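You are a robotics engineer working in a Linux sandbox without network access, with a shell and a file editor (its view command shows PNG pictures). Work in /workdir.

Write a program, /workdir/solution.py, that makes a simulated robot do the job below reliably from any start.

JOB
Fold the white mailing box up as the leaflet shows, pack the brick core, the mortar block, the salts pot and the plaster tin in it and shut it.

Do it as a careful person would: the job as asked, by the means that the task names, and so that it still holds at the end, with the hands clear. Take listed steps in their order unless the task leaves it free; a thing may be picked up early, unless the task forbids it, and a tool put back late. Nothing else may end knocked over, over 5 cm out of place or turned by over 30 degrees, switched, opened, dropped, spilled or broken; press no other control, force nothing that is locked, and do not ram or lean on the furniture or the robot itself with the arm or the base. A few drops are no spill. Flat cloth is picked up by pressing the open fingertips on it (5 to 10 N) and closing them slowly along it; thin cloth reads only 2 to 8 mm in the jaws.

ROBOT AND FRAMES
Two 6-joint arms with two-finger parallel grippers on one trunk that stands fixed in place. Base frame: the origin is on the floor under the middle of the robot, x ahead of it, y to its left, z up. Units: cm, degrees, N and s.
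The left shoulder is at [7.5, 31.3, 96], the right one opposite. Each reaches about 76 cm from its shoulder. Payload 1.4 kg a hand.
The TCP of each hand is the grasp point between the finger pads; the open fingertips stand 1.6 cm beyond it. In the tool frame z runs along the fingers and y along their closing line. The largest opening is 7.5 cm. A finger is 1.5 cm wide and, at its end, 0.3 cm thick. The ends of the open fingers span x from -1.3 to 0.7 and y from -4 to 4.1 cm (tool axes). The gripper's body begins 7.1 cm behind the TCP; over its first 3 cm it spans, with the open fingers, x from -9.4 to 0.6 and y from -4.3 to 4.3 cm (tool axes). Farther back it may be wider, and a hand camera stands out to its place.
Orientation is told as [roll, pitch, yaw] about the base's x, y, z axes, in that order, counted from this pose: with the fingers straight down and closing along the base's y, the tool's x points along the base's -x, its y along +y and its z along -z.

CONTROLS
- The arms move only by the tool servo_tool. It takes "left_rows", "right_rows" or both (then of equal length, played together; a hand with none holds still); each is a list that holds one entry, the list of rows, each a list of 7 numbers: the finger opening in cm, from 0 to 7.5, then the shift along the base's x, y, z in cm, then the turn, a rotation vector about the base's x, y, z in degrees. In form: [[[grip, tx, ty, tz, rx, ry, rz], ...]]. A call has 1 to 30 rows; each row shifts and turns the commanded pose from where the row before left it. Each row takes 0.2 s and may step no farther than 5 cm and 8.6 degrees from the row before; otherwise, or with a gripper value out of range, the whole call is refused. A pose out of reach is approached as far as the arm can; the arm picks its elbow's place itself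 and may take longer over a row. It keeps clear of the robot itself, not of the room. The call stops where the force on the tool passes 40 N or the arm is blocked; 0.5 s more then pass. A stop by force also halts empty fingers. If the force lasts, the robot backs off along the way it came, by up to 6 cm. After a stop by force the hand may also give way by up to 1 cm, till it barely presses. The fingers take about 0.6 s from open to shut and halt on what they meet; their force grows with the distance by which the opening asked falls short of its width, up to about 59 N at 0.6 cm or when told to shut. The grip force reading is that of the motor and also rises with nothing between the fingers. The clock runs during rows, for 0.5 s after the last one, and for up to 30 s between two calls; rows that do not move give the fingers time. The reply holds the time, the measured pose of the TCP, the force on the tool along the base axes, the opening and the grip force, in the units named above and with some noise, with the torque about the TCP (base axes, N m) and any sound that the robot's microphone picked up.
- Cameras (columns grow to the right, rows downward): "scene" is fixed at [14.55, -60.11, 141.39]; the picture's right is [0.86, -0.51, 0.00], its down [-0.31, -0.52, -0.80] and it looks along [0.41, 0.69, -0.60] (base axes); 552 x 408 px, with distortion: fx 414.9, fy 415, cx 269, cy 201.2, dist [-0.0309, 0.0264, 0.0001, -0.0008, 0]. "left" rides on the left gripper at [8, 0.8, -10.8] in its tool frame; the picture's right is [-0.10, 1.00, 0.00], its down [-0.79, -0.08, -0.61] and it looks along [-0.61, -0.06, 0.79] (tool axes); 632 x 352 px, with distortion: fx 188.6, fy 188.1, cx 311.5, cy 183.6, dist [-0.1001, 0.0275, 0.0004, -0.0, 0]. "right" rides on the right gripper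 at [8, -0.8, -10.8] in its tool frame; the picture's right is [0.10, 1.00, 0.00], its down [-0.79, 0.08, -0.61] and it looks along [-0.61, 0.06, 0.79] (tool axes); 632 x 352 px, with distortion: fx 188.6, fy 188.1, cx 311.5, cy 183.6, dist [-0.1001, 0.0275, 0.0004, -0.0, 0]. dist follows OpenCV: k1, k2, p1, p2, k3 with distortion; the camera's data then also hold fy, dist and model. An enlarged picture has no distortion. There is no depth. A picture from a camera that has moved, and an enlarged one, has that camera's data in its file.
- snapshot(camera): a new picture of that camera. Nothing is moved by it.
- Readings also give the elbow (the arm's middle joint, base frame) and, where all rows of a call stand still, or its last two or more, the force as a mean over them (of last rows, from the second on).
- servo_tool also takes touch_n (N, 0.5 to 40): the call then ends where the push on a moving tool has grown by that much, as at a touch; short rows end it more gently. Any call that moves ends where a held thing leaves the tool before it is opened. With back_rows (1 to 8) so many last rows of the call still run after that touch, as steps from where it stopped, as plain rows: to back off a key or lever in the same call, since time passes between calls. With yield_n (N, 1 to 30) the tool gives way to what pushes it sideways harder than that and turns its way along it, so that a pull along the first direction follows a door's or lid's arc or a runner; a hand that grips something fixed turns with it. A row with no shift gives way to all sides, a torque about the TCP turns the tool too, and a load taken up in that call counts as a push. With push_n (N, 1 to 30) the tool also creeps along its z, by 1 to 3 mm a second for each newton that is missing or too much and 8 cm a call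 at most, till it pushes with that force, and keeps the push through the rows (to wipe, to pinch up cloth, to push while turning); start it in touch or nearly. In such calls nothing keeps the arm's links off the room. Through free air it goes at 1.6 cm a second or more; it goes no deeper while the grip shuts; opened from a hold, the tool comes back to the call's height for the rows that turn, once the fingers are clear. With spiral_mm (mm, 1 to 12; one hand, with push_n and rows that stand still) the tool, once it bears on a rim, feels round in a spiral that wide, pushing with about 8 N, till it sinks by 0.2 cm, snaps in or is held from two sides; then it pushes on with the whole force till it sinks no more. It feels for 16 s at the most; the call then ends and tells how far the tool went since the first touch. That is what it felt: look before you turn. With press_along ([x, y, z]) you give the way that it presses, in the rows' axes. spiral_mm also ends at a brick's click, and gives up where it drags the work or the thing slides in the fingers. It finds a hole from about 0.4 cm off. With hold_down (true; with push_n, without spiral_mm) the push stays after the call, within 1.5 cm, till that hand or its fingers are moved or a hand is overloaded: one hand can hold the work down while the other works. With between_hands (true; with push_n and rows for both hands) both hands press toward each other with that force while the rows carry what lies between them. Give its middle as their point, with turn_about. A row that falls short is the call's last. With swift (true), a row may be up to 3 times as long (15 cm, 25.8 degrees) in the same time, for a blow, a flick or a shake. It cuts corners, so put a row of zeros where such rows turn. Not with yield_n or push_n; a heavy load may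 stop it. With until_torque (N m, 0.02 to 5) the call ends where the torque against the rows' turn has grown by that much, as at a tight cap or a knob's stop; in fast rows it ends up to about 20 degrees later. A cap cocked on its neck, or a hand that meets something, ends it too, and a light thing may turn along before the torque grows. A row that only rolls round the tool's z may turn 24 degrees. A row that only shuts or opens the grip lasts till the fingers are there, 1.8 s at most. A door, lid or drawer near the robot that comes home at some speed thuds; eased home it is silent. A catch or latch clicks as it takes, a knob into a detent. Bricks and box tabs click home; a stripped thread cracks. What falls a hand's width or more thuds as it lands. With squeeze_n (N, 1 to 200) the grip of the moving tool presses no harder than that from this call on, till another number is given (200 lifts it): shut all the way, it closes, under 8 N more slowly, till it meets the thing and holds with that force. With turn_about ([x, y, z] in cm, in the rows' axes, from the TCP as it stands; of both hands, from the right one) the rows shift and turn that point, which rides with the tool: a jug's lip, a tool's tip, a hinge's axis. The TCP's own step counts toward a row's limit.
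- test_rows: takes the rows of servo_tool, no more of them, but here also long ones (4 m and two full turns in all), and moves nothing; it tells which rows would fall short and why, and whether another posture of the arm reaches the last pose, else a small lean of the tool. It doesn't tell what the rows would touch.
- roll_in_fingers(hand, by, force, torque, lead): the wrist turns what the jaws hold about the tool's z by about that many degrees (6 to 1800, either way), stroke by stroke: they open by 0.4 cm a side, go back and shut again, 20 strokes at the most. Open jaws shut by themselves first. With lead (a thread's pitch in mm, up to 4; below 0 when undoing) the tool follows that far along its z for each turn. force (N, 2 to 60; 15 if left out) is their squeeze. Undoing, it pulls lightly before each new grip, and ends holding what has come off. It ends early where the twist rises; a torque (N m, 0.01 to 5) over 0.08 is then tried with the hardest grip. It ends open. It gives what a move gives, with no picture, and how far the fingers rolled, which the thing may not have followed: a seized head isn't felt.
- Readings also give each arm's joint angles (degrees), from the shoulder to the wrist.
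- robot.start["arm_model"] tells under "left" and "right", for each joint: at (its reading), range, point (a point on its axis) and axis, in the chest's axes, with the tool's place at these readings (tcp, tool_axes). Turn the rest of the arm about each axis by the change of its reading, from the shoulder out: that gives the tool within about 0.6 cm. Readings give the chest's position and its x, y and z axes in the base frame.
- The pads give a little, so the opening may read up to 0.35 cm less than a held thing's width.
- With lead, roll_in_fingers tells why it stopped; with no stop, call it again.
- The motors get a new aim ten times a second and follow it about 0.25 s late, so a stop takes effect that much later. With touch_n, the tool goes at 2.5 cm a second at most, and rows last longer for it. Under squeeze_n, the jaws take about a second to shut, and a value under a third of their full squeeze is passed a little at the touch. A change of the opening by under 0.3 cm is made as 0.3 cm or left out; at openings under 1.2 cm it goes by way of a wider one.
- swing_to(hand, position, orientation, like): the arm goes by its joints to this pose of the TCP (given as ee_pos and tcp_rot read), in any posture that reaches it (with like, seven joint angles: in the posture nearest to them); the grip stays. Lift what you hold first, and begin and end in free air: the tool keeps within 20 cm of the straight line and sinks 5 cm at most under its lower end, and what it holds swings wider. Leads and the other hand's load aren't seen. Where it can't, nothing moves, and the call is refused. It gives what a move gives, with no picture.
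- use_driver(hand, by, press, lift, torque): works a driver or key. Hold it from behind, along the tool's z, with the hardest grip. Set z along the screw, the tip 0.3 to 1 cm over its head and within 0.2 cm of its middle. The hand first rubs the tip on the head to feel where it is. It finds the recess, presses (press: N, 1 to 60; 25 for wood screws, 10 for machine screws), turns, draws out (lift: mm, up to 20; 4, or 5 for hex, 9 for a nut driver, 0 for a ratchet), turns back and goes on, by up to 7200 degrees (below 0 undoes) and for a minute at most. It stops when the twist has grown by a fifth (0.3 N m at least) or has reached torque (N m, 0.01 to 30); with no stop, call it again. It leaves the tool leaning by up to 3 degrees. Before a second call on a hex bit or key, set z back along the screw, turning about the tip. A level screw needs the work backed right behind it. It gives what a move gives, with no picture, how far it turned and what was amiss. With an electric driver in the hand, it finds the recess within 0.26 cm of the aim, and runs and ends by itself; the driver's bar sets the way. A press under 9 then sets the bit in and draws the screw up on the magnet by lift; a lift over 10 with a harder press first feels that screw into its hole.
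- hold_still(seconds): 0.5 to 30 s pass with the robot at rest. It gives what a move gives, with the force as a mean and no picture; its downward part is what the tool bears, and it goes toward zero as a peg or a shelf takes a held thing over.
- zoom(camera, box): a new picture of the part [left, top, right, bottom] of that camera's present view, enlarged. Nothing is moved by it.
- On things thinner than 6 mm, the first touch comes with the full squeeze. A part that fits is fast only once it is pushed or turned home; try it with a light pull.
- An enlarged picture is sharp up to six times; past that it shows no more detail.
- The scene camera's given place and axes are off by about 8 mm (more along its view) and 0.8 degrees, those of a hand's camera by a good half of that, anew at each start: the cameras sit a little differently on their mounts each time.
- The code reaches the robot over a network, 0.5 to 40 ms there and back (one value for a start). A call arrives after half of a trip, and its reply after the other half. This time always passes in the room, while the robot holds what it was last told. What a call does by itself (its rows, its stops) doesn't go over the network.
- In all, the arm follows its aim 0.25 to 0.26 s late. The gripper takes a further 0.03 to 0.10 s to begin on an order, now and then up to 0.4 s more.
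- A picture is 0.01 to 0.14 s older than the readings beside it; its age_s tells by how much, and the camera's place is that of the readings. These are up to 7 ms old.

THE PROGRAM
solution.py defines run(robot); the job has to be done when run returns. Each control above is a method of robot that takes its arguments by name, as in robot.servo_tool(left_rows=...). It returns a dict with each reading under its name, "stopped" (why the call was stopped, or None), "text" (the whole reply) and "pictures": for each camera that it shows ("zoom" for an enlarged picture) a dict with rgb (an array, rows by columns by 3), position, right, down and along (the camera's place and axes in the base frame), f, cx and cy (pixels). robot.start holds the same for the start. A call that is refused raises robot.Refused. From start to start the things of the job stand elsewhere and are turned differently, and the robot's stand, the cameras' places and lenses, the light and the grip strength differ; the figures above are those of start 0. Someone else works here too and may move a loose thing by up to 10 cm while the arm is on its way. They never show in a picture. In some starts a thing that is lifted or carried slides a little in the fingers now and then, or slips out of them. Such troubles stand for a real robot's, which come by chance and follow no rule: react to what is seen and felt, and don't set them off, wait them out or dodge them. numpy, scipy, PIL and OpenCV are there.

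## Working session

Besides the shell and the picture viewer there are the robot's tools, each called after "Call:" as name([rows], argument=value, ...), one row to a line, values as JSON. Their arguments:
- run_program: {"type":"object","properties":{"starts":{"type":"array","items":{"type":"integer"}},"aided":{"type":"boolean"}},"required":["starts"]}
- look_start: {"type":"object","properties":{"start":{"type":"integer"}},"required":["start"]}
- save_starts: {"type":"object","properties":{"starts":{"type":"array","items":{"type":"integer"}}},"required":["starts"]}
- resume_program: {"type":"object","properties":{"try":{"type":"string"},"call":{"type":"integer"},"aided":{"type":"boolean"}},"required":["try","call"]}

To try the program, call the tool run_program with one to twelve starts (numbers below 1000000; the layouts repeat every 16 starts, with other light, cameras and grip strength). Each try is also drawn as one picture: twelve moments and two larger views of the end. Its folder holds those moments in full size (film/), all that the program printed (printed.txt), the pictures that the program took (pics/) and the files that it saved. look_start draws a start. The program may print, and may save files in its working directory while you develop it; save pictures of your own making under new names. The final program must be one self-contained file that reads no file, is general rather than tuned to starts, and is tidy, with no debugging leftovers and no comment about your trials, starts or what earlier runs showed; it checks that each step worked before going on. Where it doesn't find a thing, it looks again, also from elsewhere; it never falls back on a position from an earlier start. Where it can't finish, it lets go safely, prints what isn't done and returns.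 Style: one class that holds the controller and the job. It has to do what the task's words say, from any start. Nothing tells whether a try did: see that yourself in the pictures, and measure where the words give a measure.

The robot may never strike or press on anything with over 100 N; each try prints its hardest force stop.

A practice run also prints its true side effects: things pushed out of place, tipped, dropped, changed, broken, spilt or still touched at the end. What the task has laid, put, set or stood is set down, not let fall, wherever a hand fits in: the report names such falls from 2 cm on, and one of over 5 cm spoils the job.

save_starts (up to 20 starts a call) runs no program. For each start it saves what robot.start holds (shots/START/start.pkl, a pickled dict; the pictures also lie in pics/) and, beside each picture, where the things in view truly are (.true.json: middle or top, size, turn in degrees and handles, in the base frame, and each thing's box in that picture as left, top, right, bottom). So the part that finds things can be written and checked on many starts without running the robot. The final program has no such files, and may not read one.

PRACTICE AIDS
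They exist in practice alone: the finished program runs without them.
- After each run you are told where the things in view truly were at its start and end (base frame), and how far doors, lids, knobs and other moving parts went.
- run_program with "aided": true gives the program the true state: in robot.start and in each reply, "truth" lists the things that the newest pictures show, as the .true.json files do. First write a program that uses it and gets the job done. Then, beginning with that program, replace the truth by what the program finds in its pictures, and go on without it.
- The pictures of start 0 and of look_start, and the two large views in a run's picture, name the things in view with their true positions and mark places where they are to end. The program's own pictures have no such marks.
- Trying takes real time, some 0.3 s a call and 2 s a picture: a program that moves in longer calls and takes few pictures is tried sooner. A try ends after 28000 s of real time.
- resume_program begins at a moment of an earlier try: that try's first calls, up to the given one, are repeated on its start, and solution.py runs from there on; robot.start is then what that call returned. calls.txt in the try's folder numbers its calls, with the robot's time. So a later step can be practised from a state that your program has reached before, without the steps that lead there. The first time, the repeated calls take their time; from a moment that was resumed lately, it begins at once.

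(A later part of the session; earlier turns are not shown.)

```bash
cd /workdir && cat src/d_ways.py
```

```text
    # ------------------------------------------------------------ families of hand paths

    def angle(self, name):
        return self.box[CREASE[name]]

    def on_card(self, name, u, v, box=None):
        R, origin = box_frames(self.box if box is None else box)
        return origin[NAMES.index(name)] + apply(R[NAMES.index(name)], vec(u, v, HALF))

    def hinge(self, name, box=None):
        """A crease's middle, its direction, and the panel's outward and inner directions at any angle."""
        box = (self.box if box is None else box).copy()
        box[CREASE[name]] = 0
        R, origin = (part[NAMES.index(name)] for part in box_frames(box))
        out, up = R @ (*PANELS[name].outward, 0), R[:, 2]
        return (origin + R @ (*PANELS[name].hinge, 0), np.cross(up, out),
                lambda a: times(cos(a), out) + times(sin(a), up),
                lambda a: times(cos(a), up) - times(sin(a), out))

    def pressing(self, us, vs, force, brace=(0, 0)):
        """Press the box's floor down on the table with the open fingertips, braced against a push along it."""
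        def build(a):
            R = turn(UP, a["heading"]) @ DOWN @ turn(Y, a["lean"])
            p = self.on_card("base", a["u"], a["v"]) - TIP * R[..., 2] + times(0.65 * np.abs(R[..., 2, 0]), UP)
            back = unit(2 * UP - R[..., 2])
            ways = [Way(p + 7.5 * back, R, 6.0), Way(p + 0.8 * back, R, 6.0, step=2, touch=("base",)),
                    Way(p, R, 6.0, times(a["effort"], push), step=0.6, touch=("base",))]
            return ways, (a["lean"] / 70) ** 2 + 8 * (1 - a["effort"])

        push = turn(UP, self.box[5]) @ (*brace, -force)
        return build, dict(u=us, v=vs, heading=(-180, 180), lean=(-45, 28), effort=(0.8, 1))

    def chain(self, name):
        """The widths of the panels from a wall's crease to its free edge, and their slopes against the first."""
        if name == "front":
            return np.array([5.48, 0.63, 5.32]), np.cumsum([0, self.angle("top"), self.angle("inner")])
        return np.array([5.47]), np.zeros(1)

    def prying(self, side):
        """Lift a wall off the table by the friction of one fingertip against its edge."""
        def build(a):
            middle, along, out, inner = self.hinge(side)

            def way(t, beyond=0.0, rise=0.0, lifting=0.0, share=0.0, **more):
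                aim = 84 + 0.6 * t
                facing = axes(np.cross(inner(aim), -out(aim)), inner(aim), -out(aim)) @ turn(Y, a["slant"])
                p = middle + times(a["place"], along) + (5.47 + beyond) * out(t)
                p = p + times(0.65 * np.abs(sin(a["slant"])) - HALF + 0.03 + rise, inner(t))
                return Way(p - apply(facing, (0, -2, TIP)), facing @ turn(UP, 180 * (a["flip"] > 0)), 4,
                           lifting * inner(t) - 9.3 * share * out(t), **more)

            ways = [way(0, 0.6, 5), way(0, 0.6, 0.7, step=2), way(0, 0.6, 0, -5, step=0.3),
                    way(0, 0.6, 0, -5, 0.6), way(0, 0, 0, -3, 1, step=0.25)]
            ways += [way(t, 0, 0, 4.5 * min(t / 15, 1), np.interp(t, (25, 45), (1, 0.7)), step=0.8,
                         box=self.folded(**{side: t}), touch=NAMES) for t in np.linspace(0, 50, 7)[1:]]
            ways += [ways[-1]._replace(p=ways[-1].p + 1.0 * out(50), force=NONE)]
            ways += [ways[-1]._replace(p=ways[-1].p + 2 * out(50) + 3 * UP, step=2)]
            return ways, (a["slant"] / 35) ** 2 + (a["place"] / 12) ** 2

        return build, dict(place=(-4.5, 4.5), slant=(-35, 35), flip=(-1, 1))

    def pushing(self, name, places, angle, moment, deep=2.0, last_depth=2.0):
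        """Fold a raised wall on: the shut fingers lift its edge and then slide down behind it."""
        def build(a):
            middle, along, out, inner = self.hinge(name)
            first, (spans, bends) = self.angle(name), self.chain(name)
            radius, ahead = length(spans @ out(bends)), atan(spans @ sin(bends), spans @ cos(bends))
            twist = turn(Y, a["slant"]) @ turn(UP, a["spin"])
            flat = np.abs(cos(a["spin"]))
            ways = []
            plain = min(angle, 135)
            for t in [*np.linspace(first, plain, 3 + int((plain - first) / 10)), *np.arange(angle, plain, -4)[::-1]]:
                chord, slope = t + ahead, t + bends[-1]
                aim = 90 - a["lean"] + a["follow"] * (t - first) / (angle - first)
                R = axes(np.cross(inner(aim), -out(aim)), inner(aim), -out(aim)) @ twist
                steep = aim + 10 * flat - slope
                lowest = 0.65 * np.abs(R[..., 2, 0]) + 0.3 * np.abs(R[..., 2, 1])
                room = np.clip(radius * sin(min(first + ahead, 60)) - 0.5, 0.6, deep)
                depth = np.interp(steep, (-5, 25), (last_depth, room))
                depth = np.minimum(depth, radius * sin(min(chord, 60)) - 0.1 - lowest)
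                touching = np.maximum(aim, slope)
                proud = 0.65 * np.abs(dot(R[..., 0], inner(touching))) + 0.3 * np.abs(dot(R[..., 1], inner(touching)))
                tip = middle + times(a["place"], along) + radius * out(chord) - times(depth, out(touching))
                tip = tip - times(HALF + proud + 0.12 * depth * flat * (steep > 5), inner(touching))
                bite = np.tan(np.radians(np.clip(steep - 25, 0, 60)))
                lever = radius - depth * (steep < 0)
                force = times(moment * np.interp(t, (45, 90, 135, 150), (1, 0.72, 0.72, 2.4)) / lever,
                              inner(chord) - times(bite + np.interp(t, (55, 85, 135, 152), (0, 0.15, 0.25, 0.2)), out(chord)))
                riding = {n: -3 * max(t - 136, 0) for n in NAMES if "ear" in n and PANELS[n].parent == name and t > 135}
                ways.append(Way(tip - TIP * R[..., 2], R, 0, force, step=0.7, box=self.folded(**{name: t}, **riding),
                                touch=(name, "top", "inner")[:len(spans)], loose=times(steep < 5, out(slope))))
            clear = ways[0]._replace(p=ways[0].p + 1.0 * out(0), force=NONE, step=2)
            ways = [clear._replace(p=clear.p - 5 * clear.R[..., 2], touch=()), clear, ways[0]._replace(force=NONE)] + ways
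            sprung = max(0.55 * angle, first)
            back = min(ways[3:], key=lambda way: abs(way.box[CREASE[name]] - sprung))
            ways.append(back._replace(p=back.p - 0.7 * inner(sprung) + 0.7 * UP, force=NONE, step=1))
            ways.append(ways[-1]._replace(p=ways[-1].p + 5 * UP, step=2.5))
            heel = dot(apply(R, (-0.7, 0, -0.7)), inner(angle))
            return ways, ((a["slant"] / 70) ** 2 + ((a["lean"] - 25) / 45) ** 2 + ((aim - 100) / 70) ** 2
                          + ((a["place"] - np.mean(places)) / 15) ** 2 + (angle > 120) * unease(-8 * (heel + 0.35)))

        return build, dict(place=places, slant=(-45, 45), spin=(-10, 190), lean=(-10, 35), follow=(-20, 50))

    def gripping(self, name, us, vs, headings, stages, force=NONE, wide=4.0, spare=()):
        """Pinch a panel and take it through these states of the box. The heading is the fingers' on the flat card."""
        def build(a):
            boxes = stages()
            z = vec(cos(a["heading"]), sin(a["heading"]), 0)
            y = times(np.sign(a["flip"] + 1e-9), UP)
            grasp, at = axes(np.cross(y, z), y, z), vec(a["u"], a["v"], 0) - TIP * z

            def way(box, gap, back=0.0, **more):
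                R, origin = (part[NAMES.index(name)] for part in box_frames(box))
                return Way(origin + apply(R, at - back * z), R @ grasp, gap, box=box, touch=(name,) + spare, **more)

            ways = [way(boxes[0], wide, 6.5), way(boxes[0], wide, step=1.5), way(boxes[0], 0, step=1)]
            ways += [way(box, 0, force=force, step=1.5) for box in boxes[1:]]
            ways += [way(boxes[-1], 0), way(boxes[-1], 2.5, step=1), way(boxes[-1], 2.5, 6.5, step=2)]
            return ways, ((a["heading"] - np.mean(headings)) / 70) ** 2 + ((a["u"] - np.mean(us)) / 10) ** 2

        return build, dict(u=us, v=vs, heading=headings, flip=(-1, 1))

    def handling(self, stages, force=NONE):
        """Take the tray through these states by its double wall."""
        return self.gripping("front", (-5, 5), (-10.2, -10.2), (55, 125), stages, force, spare=("top", "inner"))

    def towing(self, side, stages):
        """Take the box through these states by a side wall."""
        s = PANELS[side].outward[0]
        return self.gripping(side, (13.2 * s, 13.2 * s), (-4, 4), (55 + 90 * s, 125 + 90 * s), stages)

    def clamping(self):
        """Hold the tray down by its double wall."""
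        build, ranges = self.handling(lambda: [self.box] * 2, -8 * UP)

        def hold(a):
            ways, dislike = build(a)
            return ways[:4], dislike

        return hold, ranges

    def tipped(self, crease, angle):
        """States of the box as a crease is bent by tipping the tray up about it and setting it down again."""
        def state(by, bent):
            box = self.folded(**{crease: max(by, bent)})
            box[3] -= by * PANELS[crease].outward[1]
            box[:3] += self.hinge(crease)[0] - self.hinge(crease, box)[0]
            return box

        return ([state(t, self.angle(crease)) for t in np.linspace(0, angle, 9)]
                + [state(t, 0.55 * angle) for t in np.linspace(angle, 0, 5)[1:]])

    def bowing(self, side):
        """Tip the tray forward by the front end of a side wall."""
        s = PANELS[side].outward[0]
        return self.gripping(side, sorted((12.0 * s, 12.4 * s)), (-5.5, -4), sorted((90 + 75 * s, 90 + 135 * s)),
                             lambda: self.tipped("front", 56), -11 * UP)

    def winging(self, name, raised, angle=157):
        """Roll a wing over on to the lid, which is held higher by so much."""
        def stages():
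            first, back, flap = max(self.angle(name), 25), self.angle("back"), self.angle("flap")
            boxes = [self.folded(**{name: first})]
            boxes += [self.folded(back=back + raised, flap=flap + min(0, 120 - t), **{name: t})
                      for t in [*np.linspace(first, angle, 6), 120, 94]]
            return boxes + [self.folded(back=back + 4, **{name: 94})]

        s = PANELS[name].outward[0]
        return self.gripping(name, sorted((13.1 * s, 13.6 * s)), (23.4, 23.9), (-125 - 15 * s, -55 - 15 * s), stages,
                             wide=6.5, spare=("flap", "lid"))

    def flapping(self, raised, angle=113):
        """Bend the flap only so far that it will still press against the front wall from inside."""
        def stages():
            back = self.angle("back")
            first, last = self.box, self.folded(back=back + raised, flap=angle)
            return [first + t * (last - first) for t in np.linspace(0, 1, 7)] + [
                self.folded(back=back + by, flap=t) for by, t in ((raised, 85), (9, 69), (-1, 67))]

        return self.gripping("flap", (-6, 6), (30, 30.4), (-145, -35), stages)

    def viewing(self, hand, target, heights, shunned=()):
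        """Hold the camera over a point, with the wrist unlike it was before."""
        def build(a):
            R = turn(vec(a["about x"], a["about y"], 0)) @ turn(UP, a["heading"]) @ DOWN
            p = target + vec(a["x"], a["y"] * np.sign(MOUNT[hand][1]), a["z"])
            at, axis = self.camera_mount[hand]
            facing = dot(apply(R, unit(axis[:, 2] - 0.25 * axis[:, 1])), unit(target - p - apply(R, at)))
            joints = arm_joints(hand, p, R)
            alike = sum(np.exp(-length((joints[..., 3:] - wrist) / (25, 25, 60)) ** 2 / 2) for wrist in shunned)
            return [Way(p, R, self.now[hand].gap)], alike + 3 * (1 - facing) + np.maximum(42 - joints[..., 2], 0) / 10

        return build, {"x": (-14, 6), "y": (-5, 16), "z": heights, "about x": (-35, 35), "about y": (-35, 35),
                       "heading": (-180, 180)}

    def carrying(self, name, spot):
        """Take a sample from where it is and set it down on this spot of the box's floor."""
        place, heading = self.places[name], self.headings[name]

        def build(a):
            askew = ((a["heading"] - heading + 45) % 90 - 45) * (name in SQUARE)
            wide = SIZES[name][0] * (cos(askew) + np.abs(sin(askew))) + 1.4
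            R = turn(UP, a["heading"]) @ DOWN @ turn(Y, a["lean"])
            turned = turn(UP, a["turn"]) @ R
            take = np.append(place[:2], TABLE + 2.0) + 0 * R[..., 2]
            at = vec(spot[0] + a["u"], spot[1] + a["v"])
            put = self.on_card("base", at[..., 0], at[..., 1]) + 2.0 * UP
            ways = [Way(take + 4 * UP - 3 * R[..., 2], R, OPEN), Way(take, R, OPEN, step=1.5, touch=(name,)),
                    Way(take, R, 0, touch=(name,)), Way(take + 3 * UP, R, 0, step=1.5, touch=(name,))]
            ways = [way._replace(fixed=True) for way in ways]
            ways += [Way(put + 7 * UP, turned, 0), Way(put + 1 * UP, turned, wide, step=1.5),
                     Way(put, turned, wide, -3 * UP, step=0.5), Way(put + 8 * UP, turned, wide, step=2)]
            return ways, ((a["lean"] / 50) ** 2 + (a["turn"] / 300) ** 2 + (askew / 15) ** 2 + (a["u"] ** 2 + a["v"] ** 2) / 4
                          + sum(unease(3 * (length(at - other) - 5.2)) for other in self.packed.values()))

        return build, dict(heading=(-180, 180), lean=(-50, 35), turn=(-150, 150), u=(-0.6, 0.6), v=(-0.4, 0.8))

    def seating(self):
        """Pinch the double wall and rock inwards, which shears the inner wall down into its slots."""
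        def build(a):
            middle, along, out, inner = self.hinge("front")
            tip = middle + times(a["place"], along) + 3.7 * out(90) + 0.3 * inner(90)

            def way(aim, gap, rise=0.0, **more):
                R = axes(np.cross(inner(aim), -out(aim)), inner(aim), -out(aim)) @ turn(Y, a["slant"])
                return Way(tip + rise * UP - TIP * R[..., 2], R @ turn(UP, 180 * (a["flip"] > 0)), gap,
                           touch=("front", "top", "inner"), **more)

            ways = [way(90, 3.5, 6), way(90, 1.6, step=1), way(90, 0, step=0.5)]
            ways += [way(aim, 0, force=-10 * UP, step=0.5) for aim in (90, 105, 120)]
            return ways + [way(110, 3.5, step=1), way(110, 3.5, 6)], (a["slant"] / 30) ** 2 + (a["place"] / 6) ** 2

        return build, dict(place=(-4, 4), slant=(-25, 25), flip=(-1, 1))

    def poking(self, name, angle):
        """Swing an ear in with the shut fingers, low down, so that its wall is hardly pushed."""
        def build(a):
            middle, along, out, inner = self.hinge(name)
            first = self.box[CREASE[name]]
            along = along * np.sign(along[2])
            finger = BALLS[FROM_TIP < 4.3, 1:4] - (0, 0, TIP)
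            ways, dislike = [], (a["about x"] ** 2 + a["about y"] ** 2) / 60 ** 2
            for t in np.linspace(first, angle, 10):
                heading = a["heading"] + a["follow"] * (t - first) * np.cross(out(0), inner(0))[2]
                R = turn(vec(a["about x"], a["about y"], 0)) @ turn(UP, heading) @ DOWN
                facing = unit(inner(t) * (1, 1, 0))
                proud = dot(apply(R[..., None, :, :], finger), facing) + RADIUS[FROM_TIP < 4.3]
                shank, proud = proud.max(-1), proud[..., finger[:, 2] > -1.2].max(-1)
                dislike = dislike + np.maximum(shank - 1.1, 0) / 4 + (t < 55) * np.maximum(shank - proud - 0.1, 0)
                p = middle - np.interp(t, (50, 90), (1.85, 1.3)) * along + 4.4 * out(t) - times(proud + HALF, facing)
                ways.append(Way(p - TIP * R[..., 2], R, 0, np.interp(t, (30, 90), (1.7, 1.1)) * facing, step=0.9,
                                box=self.folded(**{name: t}), touch=(name,)))
            clear = ways[0]._replace(p=ways[0].p - (1.4 + 4 * length(along[:2])) * unit(inner(first) * (1, 1, 0)),
                                     force=NONE, step=2, touch=())
            ways = [clear._replace(p=clear.p + 5.5 * UP), clear] + ways
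            back = min(ways[2:], key=lambda way: abs(way.box[CREASE[name]] - 0.6 * angle))
            ways.append(back._replace(p=back.p - 1.2 * inner(0.6 * angle), force=NONE, step=1))
            ways.append(ways[-1]._replace(p=ways[-1].p + 5.5 * UP, step=2.5))
            return ways, dislike

        return build, {"about x": (-35, 35), "about y": (-35, 35), "heading": (-180, 180), "follow": (0, 0.8)}

    def rolling(self):
        """Tip the inner wall over with one finger and squeeze it home against the other, right down at the floor."""
        def build(a):
            middle, along, out, inner = self.hinge("front")
            first, bent = self.angle("front"), self.angle("top") + self.angle("inner")
            foot = middle + times(a["place"], along)

            def way(tip, finger, aim, gap, force, front, top, t):
                facing = axes(np.cross(inner(aim), -out(aim)), inner(aim), -out(aim)) @ turn(Y, a["slant"])
                return Way(tip - apply(facing, (0, finger * gap / 2, TIP)), facing @ turn(UP, 180 * (a["flip"] > 0)), gap, force,
                           step=0.6, box=self.folded(front=front, top=top, inner=t - top), touch=("front", "top", "inner"))

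            # A wall that already overhangs the ears is first stood up from behind, or it would drag them along.
            overhangs = bent > 80
            if overhangs:
                ways = [way(foot + 3.9 * out(front) - 0.25 * inner(front), -1, aim, gap, force * inner(front), front,
                            self.angle("top"), bent)
                        for front, aim, gap, force in ((first, 57, OPEN, 0.5), (first / 2 + 44, 60, OPEN, 2), (89, 65, 6.2, 3.5))]
                clear = ways[0]._replace(p=ways[0].p - 0.7 * inner(first), force=NONE, step=2)
                hover, stages = clear.p + 6 * out(first), [(89, bent + 4, 3)]
            else:
                ways, stages = [], [(first, bent, 0.5), (first / 2 + 43, bent + 2, 1)]
            stages += [stage for stage in ((92, 8, 2), (94, 25, 3.3), (93, 45, 3.5), (91, 65, 3.5), (89, 80, 4), (88, 88, 4.5),
                                           (88, 100, 5.5), (88, 112, 6), (88, 122, 6), (89, 132, 6), (90, 145, 6), (90, 157, 6),
                                           (90, 180, 6)) if stage[1] > bent + 5]
            for front, t, force in stages:
                top = min(0.8 * t, 85)
                crest = foot + 5.48 * out(front) + 0.63 * out(front + top)
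                reach = np.interp(t, (112, 145, 157, 180), (3.8, 5.2, 5.3, 4.9))
                tip = crest + reach * out(front + t) - (HALF + 0.3 * max(cos(t), 0)) * inner(front + t)
                slack = np.interp(t, (120, 160), (0.3 if overhangs else 1.0, 0))
                ways.append(way(tip + times(0.65 * np.abs(sin(a["slant"])) * sin(min(t, 90)), UP), 1,
                                90 - np.interp(t, (0, 80), (1, 0)) * (a["lean"] - 24) - np.interp(t, (80, 122, 132, 157), (24, 22, 19, 0)),
                                0.9 + reach * sin(t) + slack if overhangs or t > 115 else OPEN,
                                force * inner(min(front + t + 13 * (t > 75), 197)), front, top, t))
            if not overhangs:
                clear = ways[0]._replace(p=ways[0].p + 2.5 * out(0), force=NONE, step=2)
                hover = clear.p + 4 * UP
            ways = [clear._replace(p=hover, touch=()), clear] + ways
            ways.append(ways[-1]._replace(gap=3.0, force=NONE))
            ways.append(ways[-1]._replace(p=ways[-1].p + 8 * UP, step=2))
            return ways, (a["slant"] / 28) ** 2 + ((a["lean"] - 25) / 40) ** 2 + (a["place"] / 10) ** 2

        return build, dict(place=(-5, 5), slant=(-30, 30), flip=(-1, 1), lean=(10, 35))

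    def shutting_stages(self):
        """States of the box as the lid is swept over (9), the flap tucked in (8) and the lid pressed home (3)."""
        first, flap = self.angle("back") + self.angle("lid"), self.angle("flap")
        stages = [(t, flap) for t in (*np.linspace(first, max(first, 90), 5), *np.linspace(max(first, 90), 150, 5)[1:])]
        stages += [(150, flap)] * 3 + [(150, flap + 15), (149, 100), (150, 116), (159, 114), (167, 110)]
        stages += [(170, 96), (176, 92), (181, 90)]
        return [self.folded(back=max(min(t, 90) - self.angle("lid") * (t < 90), self.angle("back")),
                            lid=max(t - 90, self.angle("lid")), flap=folded) for t, folded in stages]

    def closing(self):
        """Sweep the lid over with one finger and press it home, while the other finger backs the box."""
        def build(a):
            boxes = self.shutting_stages()
            along, out, inner = self.hinge("back")[1:]
            first = self.angle("back") + self.angle("lid")
            start = np.clip((19.8 * sin(min(first, 60)) - 1) / 0.85, 1, 5)
            ways = []
            for i, box in enumerate(boxes):
                t = box[CREASE["back"]] + box[CREASE["lid"]]
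                depth = np.interp(t, (first, first + 25), (0, -0.8)) + start + np.interp(t, (90, 135), (0, 9.6 - start))
                aim = np.interp(t, (30, 70), (1, 0)) * (38 - a["lean"]) + np.interp(i, (6, 8, 9, 10, 14, 19), (52, 74, 74, 52, 52, 64))
                facing = axes(np.cross(inner(aim), -out(aim)), inner(aim), -out(aim)) @ turn(Y, a["slant"])
                touching = np.maximum(t, aim + 11)
                tip = self.on_card("lid", a["place"], 27.46, box) - HALF * inner(t) - times(depth, out(touching))
                proud = 0.65 * np.abs(sin(a["slant"])) * sin(touching - aim) + 0.3 * np.abs(cos(touching - aim))
                tip = tip - times(HALF + proud, inner(touching))
                behind = (self.on_card("back", 0, 12, box) - tip) @ out(0) + 0.35 + 0.4 * np.abs(sin(a["slant"]))
                gap = 0 if i < 9 else OPEN if i < 11 else behind / sin(aim)
                ways.append(Way(tip - apply(facing, vec(0, gap / 2, TIP)), facing @ turn(UP, 180 * (a["flip"] > 0)), gap,
                                np.interp(t, (90, 135, 152, 168, 181), (1.2, 2, 2.5, 4.5, 9)) * inner(t)
                                - np.interp(i, (11, 14, 17, 19), (0, 2, 2, 0)) * out(0), step=1,
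                                box=box, touch=("lid", "flap", "back", "back ear+", "back ear-")))
            clear = ways[0]._replace(p=ways[0].p + 1.5 * out(0), force=NONE, step=2)
            ways = [clear._replace(p=clear.p - 7 * clear.R[..., 2]), clear, ways[0]._replace(force=NONE)] + ways
            ways.append(ways[-1]._replace(p=ways[-1].p + 1 * UP + 0.7 * out(0), force=NONE, step=0.25))
            ways.append(ways[-1]._replace(p=ways[-1].p + 6 * UP + 5 * out(0), step=2))
            return ways, (a["slant"] / 40) ** 2 + ((a["lean"] - 45) / 30) ** 2 + (a["place"] / 5) ** 2

        return build, dict(place=(-4, 4), slant=(-30, 30), flip=(-1, 1), lean=(35, 55))

    def tucking(self):
        """Keep the box from sliding while its lid is swept over, then push the flap in behind the front wall."""
        def build(a):
            boxes = self.shutting_stages()
            middle, along, out, inner = self.hinge("front")
            aim = a["aim"]
            R = axes(np.cross(inner(aim), -out(aim)), inner(aim), -out(aim)) @ turn(Y, a["slant"])
            R = R @ turn(UP, 180 * (a["flip"] > 0))

            def against(point, normal, box, room=0.0, force=NONE, **more):
                proud = np.abs(normal @ R) @ (0.65, 0.3, 0)
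                return Way(point + times(2 * HALF + proud + room, normal) - TIP * R[..., 2], R, 0, force,
                           box=box, touch=("front", "inner", "top", "flap"), **more)

            def on_flap(box, *more):
                trailing = box.copy()
                trailing[CREASE["lid"]] -= np.clip(box[CREASE["back"]] + box[CREASE["lid"]] - 150, 0, 4)
                root, low = (self.on_card("flap", 0, v, trailing) for v in (27.46, 30.5))
                share = np.clip((root[2] - TABLE - 6.9) / (root[2] - low[2]), 0.2, 1)
                normal = -box_frames(trailing)[0][NAMES.index("flap")][:, 2]
                return against(root + share * (low - root) + self.on_card("base", a["place"], 0) - self.on_card("base", 0, 0), normal, box, *more, step=0.6)

            wall = self.on_card("front", a["place"], -9.7)
            ways = [against(wall + 6 * UP, out(0), None, 2), against(wall, out(0), None, 1.5, step=2)]
            ways += [against(wall, out(0), box, step=0.4) for box in boxes[:1] + boxes[:9]]
            ways += [against(wall + 4 * UP, out(0), boxes[9], 3.5, step=2), on_flap(boxes[10], 1.5), on_flap(boxes[11])]
            ways += [on_flap(box, 0, -force * out(0)) for box, force in zip(boxes[12:18], (1.5, 3, 3.5, 3.5, 3.5, 2))]
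            ways += [against(wall + 6 * UP, out(0), box, room, step=1) for box, room in zip(boxes[18:], (1.5, 3))]
            ways += [ways[-1], ways[-1]._replace(p=ways[-1].p + 3 * UP, step=2)]
            return ways, (a["place"] / 4) ** 2 + (a["slant"] / 60) ** 2 + ((aim - 48) / 30) ** 2

        return build, dict(place=(-3, 3), aim=(35, 60), slant=(-40, 40), flip=(-1, 1))
```

```bash
cd /workdir && cat src/b_ctrl.py
```

```text
class BoxPacker:
    """Moves the arms, keeps track of the box and does the job."""

    def __init__(self, robot):
        self.robot = robot
        self.reading = robot.start
        self.random = np.random.default_rng(0)
        self.state = np.zeros(BOX.stop)
        self.state[:44] = ARM_MEAN * 2
        self.state[BOX][:3] = 45, 0, TABLE + HALF
        self.spread = np.diag(np.square(ARM_SPREAD * 2 + [0.8] * 6 + [0.01] * (6 + len(NAMES))))
        self.aim, self.lead, self.now, self.camera_mount = {}, {}, {}, {}
        self.retreat = {hand: [] for hand in HANDS}
        self.held = {hand: None for hand in HANDS}
        self.places, self.headings, self.packed = {}, {}, {}
        self.leaflet, self.table_hue = (np.eye(3), 100 * X), {}
        self.nearest, self.load, self.hold = 0.0, None, None
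        self.clicks = 0
        self.tries, self.passed, self.plans = Counter(), set(), {}
        self.elbow_room, self.tried, self.shunned = 0.0, [], []
        for hand in HANDS:
            p, R = self.read_pose(hand)
            eye, view = stated_pose(robot.start["pictures"][hand])
            self.camera_mount[hand] = R.T @ (eye - p), R.T @ view
            self.take_up(hand, p, R)

    # ------------------------------------------------------------ arm model

    def read_pose(self, hand):
        R = Rotation.from_euler("xyz", self.reading[hand + "_tcp_rot"], degrees=True).as_matrix()
        return np.array(self.reading[hand + "_ee_pos"], float), R @ DOWN

    def read_joints(self, hand):
        return arm_joints(hand, *self.read_pose(hand))

    def joint_error(self, hand, q, errors):
        sag = np.zeros(np.broadcast_shapes(q.shape, errors[..., :6].shape))
        sag[..., 1:5] = errors[..., 12:16] * own_weight(hand, q)
        return errors[..., :6] + sag

    def true_links(self, hand, q, errors=None):
        """Where the links really are when the joints read q."""
        errors = self.state[ARM[hand]] if errors is None else errors
        origins, frames = arm_links(hand, q + self.joint_error(hand, q, errors))[:2]
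        tilt = turn(errors[..., None, 9:12])
        return apply(tilt, origins - MOUNT[hand]) + MOUNT[hand] + errors[..., None, 6:9], tilt @ frames

    def true_pose(self, hand, q=None, errors=None):
        origins, frames = self.true_links(hand, self.read_joints(hand) if q is None else q, errors)
        return origins[..., 3, :], frames[..., 3, :, :]

    def joints_for(self, hand, p, R, force=NONE):
        """The readings at which the tool truly has this pose, and the aim that adds the force."""
        errors = self.state[ARM[hand]]
        untilt = turn(-errors[9:12])
        q = arm_joints(hand, apply(untilt, p - errors[6:9] - MOUNT[hand]) + MOUNT[hand], untilt @ R)
        load = joint_load(hand, q, force)
        q = q - self.joint_error(hand, q - errors[:6], errors) + LINK_GIVE * load
        return q, q + SERVO_GIVE * load

    @staticmethod
    def balls(links, gap, which=slice(None)):
        origins, frames = links[:2]
        local = BALLS[which, 1:4] + times(times(gap, BALLS[which, 5] / 2), Y)
        return origins[..., LINK[which], :] + apply(frames[..., LINK[which], :, :], local)

    # ------------------------------------------------------------ moving

    def call(self, control, **arguments):
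        """Use one of the robot's controls, keep its readings and count the tabs that are heard to click home."""
        reply = getattr(self.robot, control)(**arguments)
        self.clicks += reply["text"].count("click")
        if "left_ee_pos" in reply:
            self.reading = reply
        return reply

    def take_up(self, hand, p, R):
        """Start counting from this commanded pose."""
        self.aim[hand] = p, R
        self.lead[hand] = np.zeros(6)
        gap = min(self.reading[hand + "_finger_gap"], OPEN)
        self.now[hand] = Way(*self.true_pose(hand, arm_joints(hand, p, R)), gap)
        self.retreat[hand] = []

    def play_rows(self, aims, **options):
        """Play (joint aim, opening) rows for one or both hands. Tells what went wrong, if anything."""
        rows, poses = {hand: [] for hand in aims}, {hand: [self.aim[hand]] for hand in aims}
        for i in range(max(map(len, aims.values()))):
            steps = {}
            for hand, wanted in aims.items():
                q, gap = wanted[min(i, len(wanted) - 1)]
                (p0, R0), (p1, R1) = poses[hand][-1], tool_pose(hand, q)
                steps[hand] = float(np.clip(gap, 0, OPEN)), p1 - p0, rotvec(R1 @ R0.T)
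            parts = int(max(max(length(d) / 4.95, length(w) / 8.55) for _, d, w in steps.values())) + 1
            for hand, (gap, d, w) in steps.items():
                p, R = poses[hand][-1]
                rows[hand] += [[gap, *(d / parts).tolist(), *(w / parts).tolist()]] * parts
                poses[hand] += [(p + t * d, turn(w, t) @ R) for t in np.arange(1, parts + 1) / parts]
        for first in range(0, len(rows[hand]), 30):
            self.call("servo_tool", **{hand + "_rows": [each[first:first + 30]] for hand, each in rows.items()}, **options)
            if self.reading["stopped"]:
                self.aim = {hand: self.read_pose(hand) for hand in HANDS}
                return self.reading["stopped"]
            short = re.search(r"\(row (\d+): ([^;)]*)", self.reading["text"])
            last = first + (int(short[1]) if short else 30)
            self.aim.update({hand: each[min(last, len(each) - 1)] for hand, each in poses.items()})
            if short:
                return short[2]
        return None

    def send(self, aims, **options):
        meant = {hand: [(arm_joints(hand, *self.aim[hand]), self.now[hand].gap)] for hand in HANDS}
        trouble = self.play_rows(aims, **options)
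        if trouble and "left the tool" in trouble and not any(self.held.values()):
            trouble = self.play_rows({**meant, **{hand: rows[-1:] for hand, rows in aims.items()}}, **options)
        if trouble:
            self.elbow_room += 0.8 * ("other arm" in trouble)
            self.recover()
            raise Setback(trouble)

    def recover(self):
        """After a stop the commanded poses are in doubt: stop pushing, let go, rise clear and set them anew."""
        self.held = {hand: name if name in SIZES and self.holds(hand) else None for hand, name in self.held.items()}
        gaps = {hand: 0 if self.held[hand] else np.clip(self.reading[hand + "_finger_gap"], 2.5, OPEN) for hand in HANDS}
        self.play_rows({hand: [(self.read_joints(hand), gaps[hand])] * 3 for hand in HANDS})
        for hand in sorted(HANDS, key=lambda hand: -self.read_pose(hand)[0][2]):
            p, R = self.read_pose(hand)
            back = unit(UP - R[:, 2]) * np.clip(TABLE + 16 - p[2], 0, 8)
            self.play_rows({hand: [(arm_joints(hand, p + t * back, R), gaps[hand]) for t in (0.25, 0.5, 0.75, 1)]})
            p, R = self.read_pose(hand)
            try:
                angles = Rotation.from_matrix(R @ DOWN).as_euler("xyz", degrees=True)
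                self.call("swing_to", hand=hand, position=p.tolist(), orientation=angles.tolist(),
                          like=list(self.reading[hand + "_joint angles"]))
                self.take_up(hand, p, R)
            except self.robot.Refused:
                self.take_up(hand, *self.aim[hand])
            self.now[hand] = self.now[hand]._replace(gap=gaps[hand])

    def holds(self, hand):
        return self.reading[hand + "_finger_gap"] > 2

    def with_lead(self, hand, q, aim, gaps):
        """Rows whose aims run ahead of the joints by what friction holds them back."""
        rows = []
        for change, target, gap in zip(np.diff(q, axis=0), aim[1:], gaps[1:]):
            self.lead[hand] = np.clip(self.lead[hand] + 3 * change, -FRICTION, FRICTION)
            rows.append((target + self.lead[hand], gap))
        return rows

    def follow(self, paths, **options):
        """Take each hand through its ways on straight lines."""
        aims = {}
        for hand, ways in paths.items():
            dense = [self.now[hand]]
            for b in ways:
                a = dense[-1]
                w = rotvec(b.R @ a.R.T)
                count = int(max(length(b.p - a.p) / b.step, length(w) / min(2.5 * b.step + 1.5, 7),
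                                length(b.force - a.force) / 3, abs(b.gap - a.gap) / (1.2 * b.step))) + 1
                dense += [Way(a.p + t * (b.p - a.p), turn(w, t) @ a.R, a.gap + t * (b.gap - a.gap),
                              a.force + t * (b.force - a.force)) for t in np.arange(1, count + 1) / count]
            p, R, gaps, force = (np.array([way[i] for way in dense]) for i in range(4))
            aims[hand] = self.with_lead(hand, *self.joints_for(hand, p, R, force), gaps)
            self.now[hand] = ways[-1]
        self.send(aims, **options)

    def miss(self, hand):
        """How far the fingertips are from where they were sent."""
        way, q = self.now[hand], self.read_joints(hand)
        p, R = self.true_pose(hand, q - LINK_GIVE * joint_load(hand, q, way.force))
        return p + TIP * R[:, 2] - way.p - TIP * way.R[:, 2]

    def felt(self, hand):
        """The force with which the fingertips push, from how far the joints trail their aims."""
        q = self.read_joints(hand)
        trail = (arm_joints(hand, *self.aim[hand]) - self.lead[hand] - q) / FRICTION
        per_newton = joint_load(hand, q, np.eye(3)) * SERVO_GIVE / FRICTION
        return np.linalg.lstsq(per_newton.T, trail, rcond=None)[0]

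    def bearable(self, hand, way):
        """The way with as much of its force as the hand can give from where it is."""
        shares = np.linspace(1, 0.3, 15)
        aims = self.joints_for(hand, way.p, way.R, times(shares, way.force))[1]
        lag = length(tool_pose(hand, aims)[0] - self.read_pose(hand)[0])
        return way._replace(force=way.force * shares[np.argmin(np.maximum(lag, MOST_LAG))])

    def settle(self, hand, tolerance=0.12):
        """In free air, nudge the joints that friction has left short."""
        way = self.now[hand]
        q = self.joints_for(hand, way.p, way.R)[0]
        for _ in range(4):
            if length(self.miss(hand)) < tolerance:
                return
            reading = self.read_joints(hand)
            error, strain = q - reading, arm_joints(hand, *self.aim[hand]) - reading
            push = np.sign(error) * np.clip(strain * np.sign(error), 0.8 * FRICTION, 1.8 * FRICTION)
            self.lead[hand] = np.where(np.abs(error) > 0.06, push, 0.5 * strain)
            self.send({hand: [(q + self.lead[hand], way.gap)] * 2})

    def travel(self, hand, way):
        """Go to a pose in free air, by the joints and round whatever is in the way."""
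        if not self.held[hand] and self.reading[hand + "_finger_gap"] > self.now[hand].gap + 0.18 and self.reading[hand + "_grip_force"] > 15:
            self.note("snagged", hand, self.reading[hand + "_finger_gap"], self.reading[hand + "_grip_force"])
            self.withdraw(hand)
        start = self.joints_for(hand, self.now[hand].p, self.now[hand].R)[0]
        goal = self.joints_for(hand, way.p, way.R)[0]
        gaps = self.now[hand].gap, way.gap
        t = np.linspace(0, 1, 20)

        def route(bends, t):
            bulges = np.stack([np.sin(np.pi * t) ** 0.8 * (1 - t), np.sin(np.pi * t) ** 0.8 * t], -1)
            return start + times(t, goal - start) + 2 * np.nan_to_num(bulges) @ bends

        def cost(a):
            bends = np.stack(list(a.values()), -1).reshape(-1, 2, 6)
            q = route(bends, t)
            strain, balls = self.strain(hand, q, q, np.interp(t, (0, 1), gaps), [way._replace(box=None, touch=())])
            excess = sum(np.maximum(part - np.interp(t, (0, 0.2, 0.8, 1), (part[0, 0], 0, 0, part[0, -1])), 0)
                         for part in (strain, self.crowding(balls, self.present_balls(OTHER[hand]))))
            return excess.max(1) + 0.002 * length(bends).sum(1)

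        ranges = {(i, j): (-r, r) for i in range(2) for j, r in enumerate((25, 35, 35, 40, 40, 30))}
        best = {name: np.zeros(1) for name in ranges}
        if cost(best)[0] > 0.45:
            shrunk = self.random.normal(size=(150, 12)) * np.linspace(0, 15, 150)[:, None]
            worst, best = self.search(cost, ranges, 150, seeds=shrunk)
            if worst > 1.6:
                raise Setback("no free way for the %s hand" % hand)
        bends = np.reshape(list(best.values()), (2, 6))
        fine = np.linspace(0, 1, 60)
        p, R = tool_pose(hand, route(bends, fine))
        rows = np.maximum(length(np.diff(p, axis=0)) / 4.2, length(rotvec(R[1:] @ inverse(R[:-1]))) / 7.5)
        done = np.append(0, np.cumsum(rows + 1e-6))
        count = int(done[-1]) + 1
        marks = np.append(np.arange(count) / count, 1 - np.array([0.45, 0.15, 0]) / count) * done[-1]
        t = np.interp(marks, done, fine)
        q = route(bends, t)
        self.now[hand] = way
        self.send({hand: self.with_lead(hand, q, q, np.interp(t, (0, 1), gaps))},
                  squeeze_n=GENTLE if self.held[hand] in SIZES else FULL)

    # ------------------------------------------------------------ planning

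    @property
    def box(self):
        return self.state[BOX]

    def folded(self, **angles):
        """The state of the box with some creases at other angles."""
        box = self.box.copy()
        for name, angle in angles.items():
            box[CREASE[name]] = angle
        return box

    def present_balls(self, hand):
        way = self.now[hand]
        q, aim = self.joints_for(hand, way.p, way.R, way.force)
        return np.stack([self.balls(links, way.gap, BULK)
                         for links in (self.true_links(hand, q), arm_links(hand, aim))])[:, None, None]

    def crowding(self, a, b):
        """How close the arms come, truly and as the controller sees them."""
        a, b = a.astype(np.float32), b.astype(np.float32)
        square = dot(a, a)[..., :, None] + dot(b, b)[..., None, :] - 2 * a @ inverse(b)
        radius = RADIUS[BULK].astype(np.float32)
        gap = (np.sqrt(np.abs(square)) - radius - radius[:, None]).min((0, -2, -1)) - self.elbow_room
        return unease((gap - 1.2) / 1.2) + 3 * np.clip(1.6 - gap, 0, 2)

    def samples(self):
        """The middle of each sample whose place is known."""
        inside = {name: self.on_card("base", *spot) + 1.4 * UP for name, spot in self.packed.items()}
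        return {**self.places, **inside}

    def leaflet_room(self, points):
        """How far points are from the leaflet, which leans back from its foot."""
        behind, aside, height = np.moveaxis((points - self.leaflet[1]) @ self.leaflet[0], -1, 0)
        lean, width, top = LEAFLET
        beyond = np.array([lean / top * height - behind - 0.5, np.abs(aside) - width - 0.5, height - top])
        return np.sqrt((np.maximum(beyond, 0) ** 2).sum(0)) + np.minimum(beyond.max(0), 0)

    def strain(self, hand, q, aim, gap, ways, slide=None):
        """For each candidate and way, how near the arm comes to its limits and to the things."""
        balls = self.balls(self.true_links(hand, q), gap)
        commanded = arm_links(hand, aim)
        aimed = self.balls(commanded, gap, BULK)
        radius = RADIUS + 2.8 * (FROM_TIP < 1) * (self.held[hand] in SIZES)
        margin, scale = 0.15 + 0.05 * FROM_TIP, 0.25 + 0.05 * FROM_TIP
        z = balls[..., 2]
        play = np.minimum(np.minimum(aim, q) - LOWEST, HIGHEST - np.maximum(aim, q)).min(-1)
        total = unease(play / 4 - 0.3) + 4 * np.clip(1.5 - play, 0, 3)
        total += unease((MOST_LAG - length(commanded[0][..., 3, :] - tool_pose(hand, q)[0])) / 1.5)
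        total += unease((trunk_room(aimed) - RADIUS[BULK]).min(-1) / 1.2 - 1)
        total += unease(((z - TABLE - RADIUS - margin) / scale)[..., FROM_TIP > 1.5].min(-1))
        total += unease(((self.leaflet_room(balls) - radius - margin) / scale).min(-1) - 0.5)
        for name, place in self.samples().items():
            beside = np.maximum(length(balls[..., :2] - place[:2]) - 2.6, 0)
            room = (np.hypot(beside, np.maximum(z - place[2] - 1.5, 0)) - radius - margin) / scale
            total += unease(room.min(-1)) * [name not in way.touch for way in ways]
        near = LINK > 0
        points = balls[..., near, :]
        if slide:
            points = (points - slide[1][:, None, None]) @ slide[0][:, None]
        for i, way in enumerate(ways):
            column = slice(None) if len(ways) == 1 else slice(i, i + 1)
            R, origin = box_frames(self.box if way.box is None else way.box)
            slack = 9.0
            for k in CARD:
                low, high = BOUNDS[k]
                if R[k][2, 2] > 0.995 and origin[k][2] < TABLE + 1:
                    continue
                local = (points[:, column] - origin[k]) @ R[k]
                room = (length(local - np.clip(local, low, high)) - (radius + margin)[near]) / scale[near]
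                if NAMES[k] in way.touch:
                    room = room[..., FROM_TIP[near] > 5 + (NAMES[k] in ("top", "inner", "front"))]
                slack = np.minimum(slack, room.min(-1))
            total[:, column] += unease(slack)
        return total, np.stack([balls[..., BULK, :], aimed])

    def judge(self, hand, ways, count, slide=None):
        p, R, gap, force = (np.stack([np.broadcast_to(way[i], (count,) + shape) for way in ways], 1)
                            for i, shape in enumerate([(3,), (3, 3), (), (3,)]))
        if slide:
            fixed = np.array([[way.fixed] for way in ways])
            turned, offset = np.where(fixed[..., None], np.eye(3), slide[0][:, None]), slide[1][:, None] * ~fixed
            p, R, force = apply(turned, p) + offset, turned @ R, apply(turned, force)
        strain, balls = self.strain(hand, *self.joints_for(hand, p, R, force), gap, ways, slide)
        return strain.max(1), balls

    def card_strain(self, box, slide):
        """How near the card comes to the robot and the leaflet, and how far it would push the loose samples."""
        points = edges_of(box)[::3] @ inverse(slide[0]) + slide[1][:, None]
        total = unease(2 * trunk_room(points).min(-1) - 2) + unease(2 * self.leaflet_room(points).min(-1))
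        for place in self.places.values():
            total += 0.5 * unease(length(points - place).min(-1) - 2.6)
        return total

    def search(self, cost, ranges, count, rounds=5, seeds=(), finest=0.27):
        """The cheapest setting of some parameters, by sampling ever closer round the best ones."""
        low, high = np.array(list(ranges.values()), float).T
        tried = self.random.uniform(low, high, (count, len(low)))
        tried[:len(seeds)] = np.reshape(seeds, (-1, len(low)))
        costs = cost(dict(zip(ranges, tried.T)))
        for i in range(rounds - 1):
            keep = np.argsort(costs)[:max(4, int(24 * 0.1 ** (i / (rounds - 2))))]
            parents = tried[self.random.choice(keep, count)]
            scatter = (high - low) * 0.16 * finest ** (i / (rounds - 2))
            fresh = np.clip(parents + self.random.normal(size=parents.shape) * scatter, low, high)
            tried = np.vstack([tried[keep], fresh])
            costs = np.append(costs[keep], cost(dict(zip(ranges, fresh.T))))
        return costs.min(), dict(zip(ranges, tried[costs.argmin()]))

    def choose(self, roles, may_slide=False, like=None, count=200):
        """The best plan for {hand: (build, ranges)}. build(settings) gives the ways and a dislike for them."""
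        def own(settings, owner):
            return {name: value for (whose, name), value in settings.items() if whose == owner}

        def cost(settings):
            size = len(next(iter(settings.values())))
            total, balls, boxes, moving, slide = 0, [], [self.box], [], None
            if may_slide:
                a = own(settings, "box")
                shift = vec(a["x"], a["y"], 0)
                slide = slid(self.box, shift, a["turn"])
                total = dot(shift, shift) / 200 + (a["turn"] / 35) ** 2
                total = total + self.card_strain(self.box, slid(self.box, shift / 2, a["turn"] / 2))
            for old in self.shunned:
                if set(old) <= set(ranges):
                    apart = np.mean([((settings[key] - old[key]) / (np.ptp(ranges[key]) + 1e-3)) ** 2 for key in old], 0)
                    total = total + 2 * np.exp(-apart / 0.03)
            for hand, (build, _) in roles.items():
                ways, dislike = build(own(settings, hand))
                if len(ways) > 18:
                    ways = ways[:4] + [ways[i] for i in np.linspace(5, len(ways) - 3, 13).round().astype(int)] + ways[-1:]
                still = len(ways) < 5 and len(balls) > 0
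                swept = [ways[-1]._replace(box=box) for box in moving[2:-2:2]] if still else []
                strain, filled = self.judge(hand, ways + swept, size, slide)
                total = total + strain + dislike
                balls.append(filled[:, :, :len(ways)])
                moving = [way.box for way in ways if way.box is not None]
                boxes += moving[::-3]
            if len(balls) == 2:
                worker, helper = balls
                if not still:
                    total = total + self.crowding(worker, helper).max(1)
                else:
                    total = total + np.maximum(self.crowding(worker, helper[:, :, -1:]).max(1),
                                               self.crowding(worker[:, :, -1:], helper).max(1))
            return total + np.max([self.card_strain(box, slide or slid(box, NONE, [0])) for box in boxes], 0)

        ranges = {(hand, name): span for hand, (_, spans) in roles.items() for name, span in spans.items()}
        if may_slide:
            ranges.update({("box", "x"): (max(self.nearest - self.box[0], -12), 12), ("box", "y"): (-14, 14),
                           ("box", "turn"): (-40, 40)})
        seeds = [[like.settings.get(hand, {}).get(name, 0) for hand, name in ranges]] if like else ()
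        worst, best = self.search(cost, ranges, count, 9 if may_slide else 5, seeds)
        return Plan(worst, roles, {hand: own(best, hand) for hand in roles}, own(best, "box"))
```

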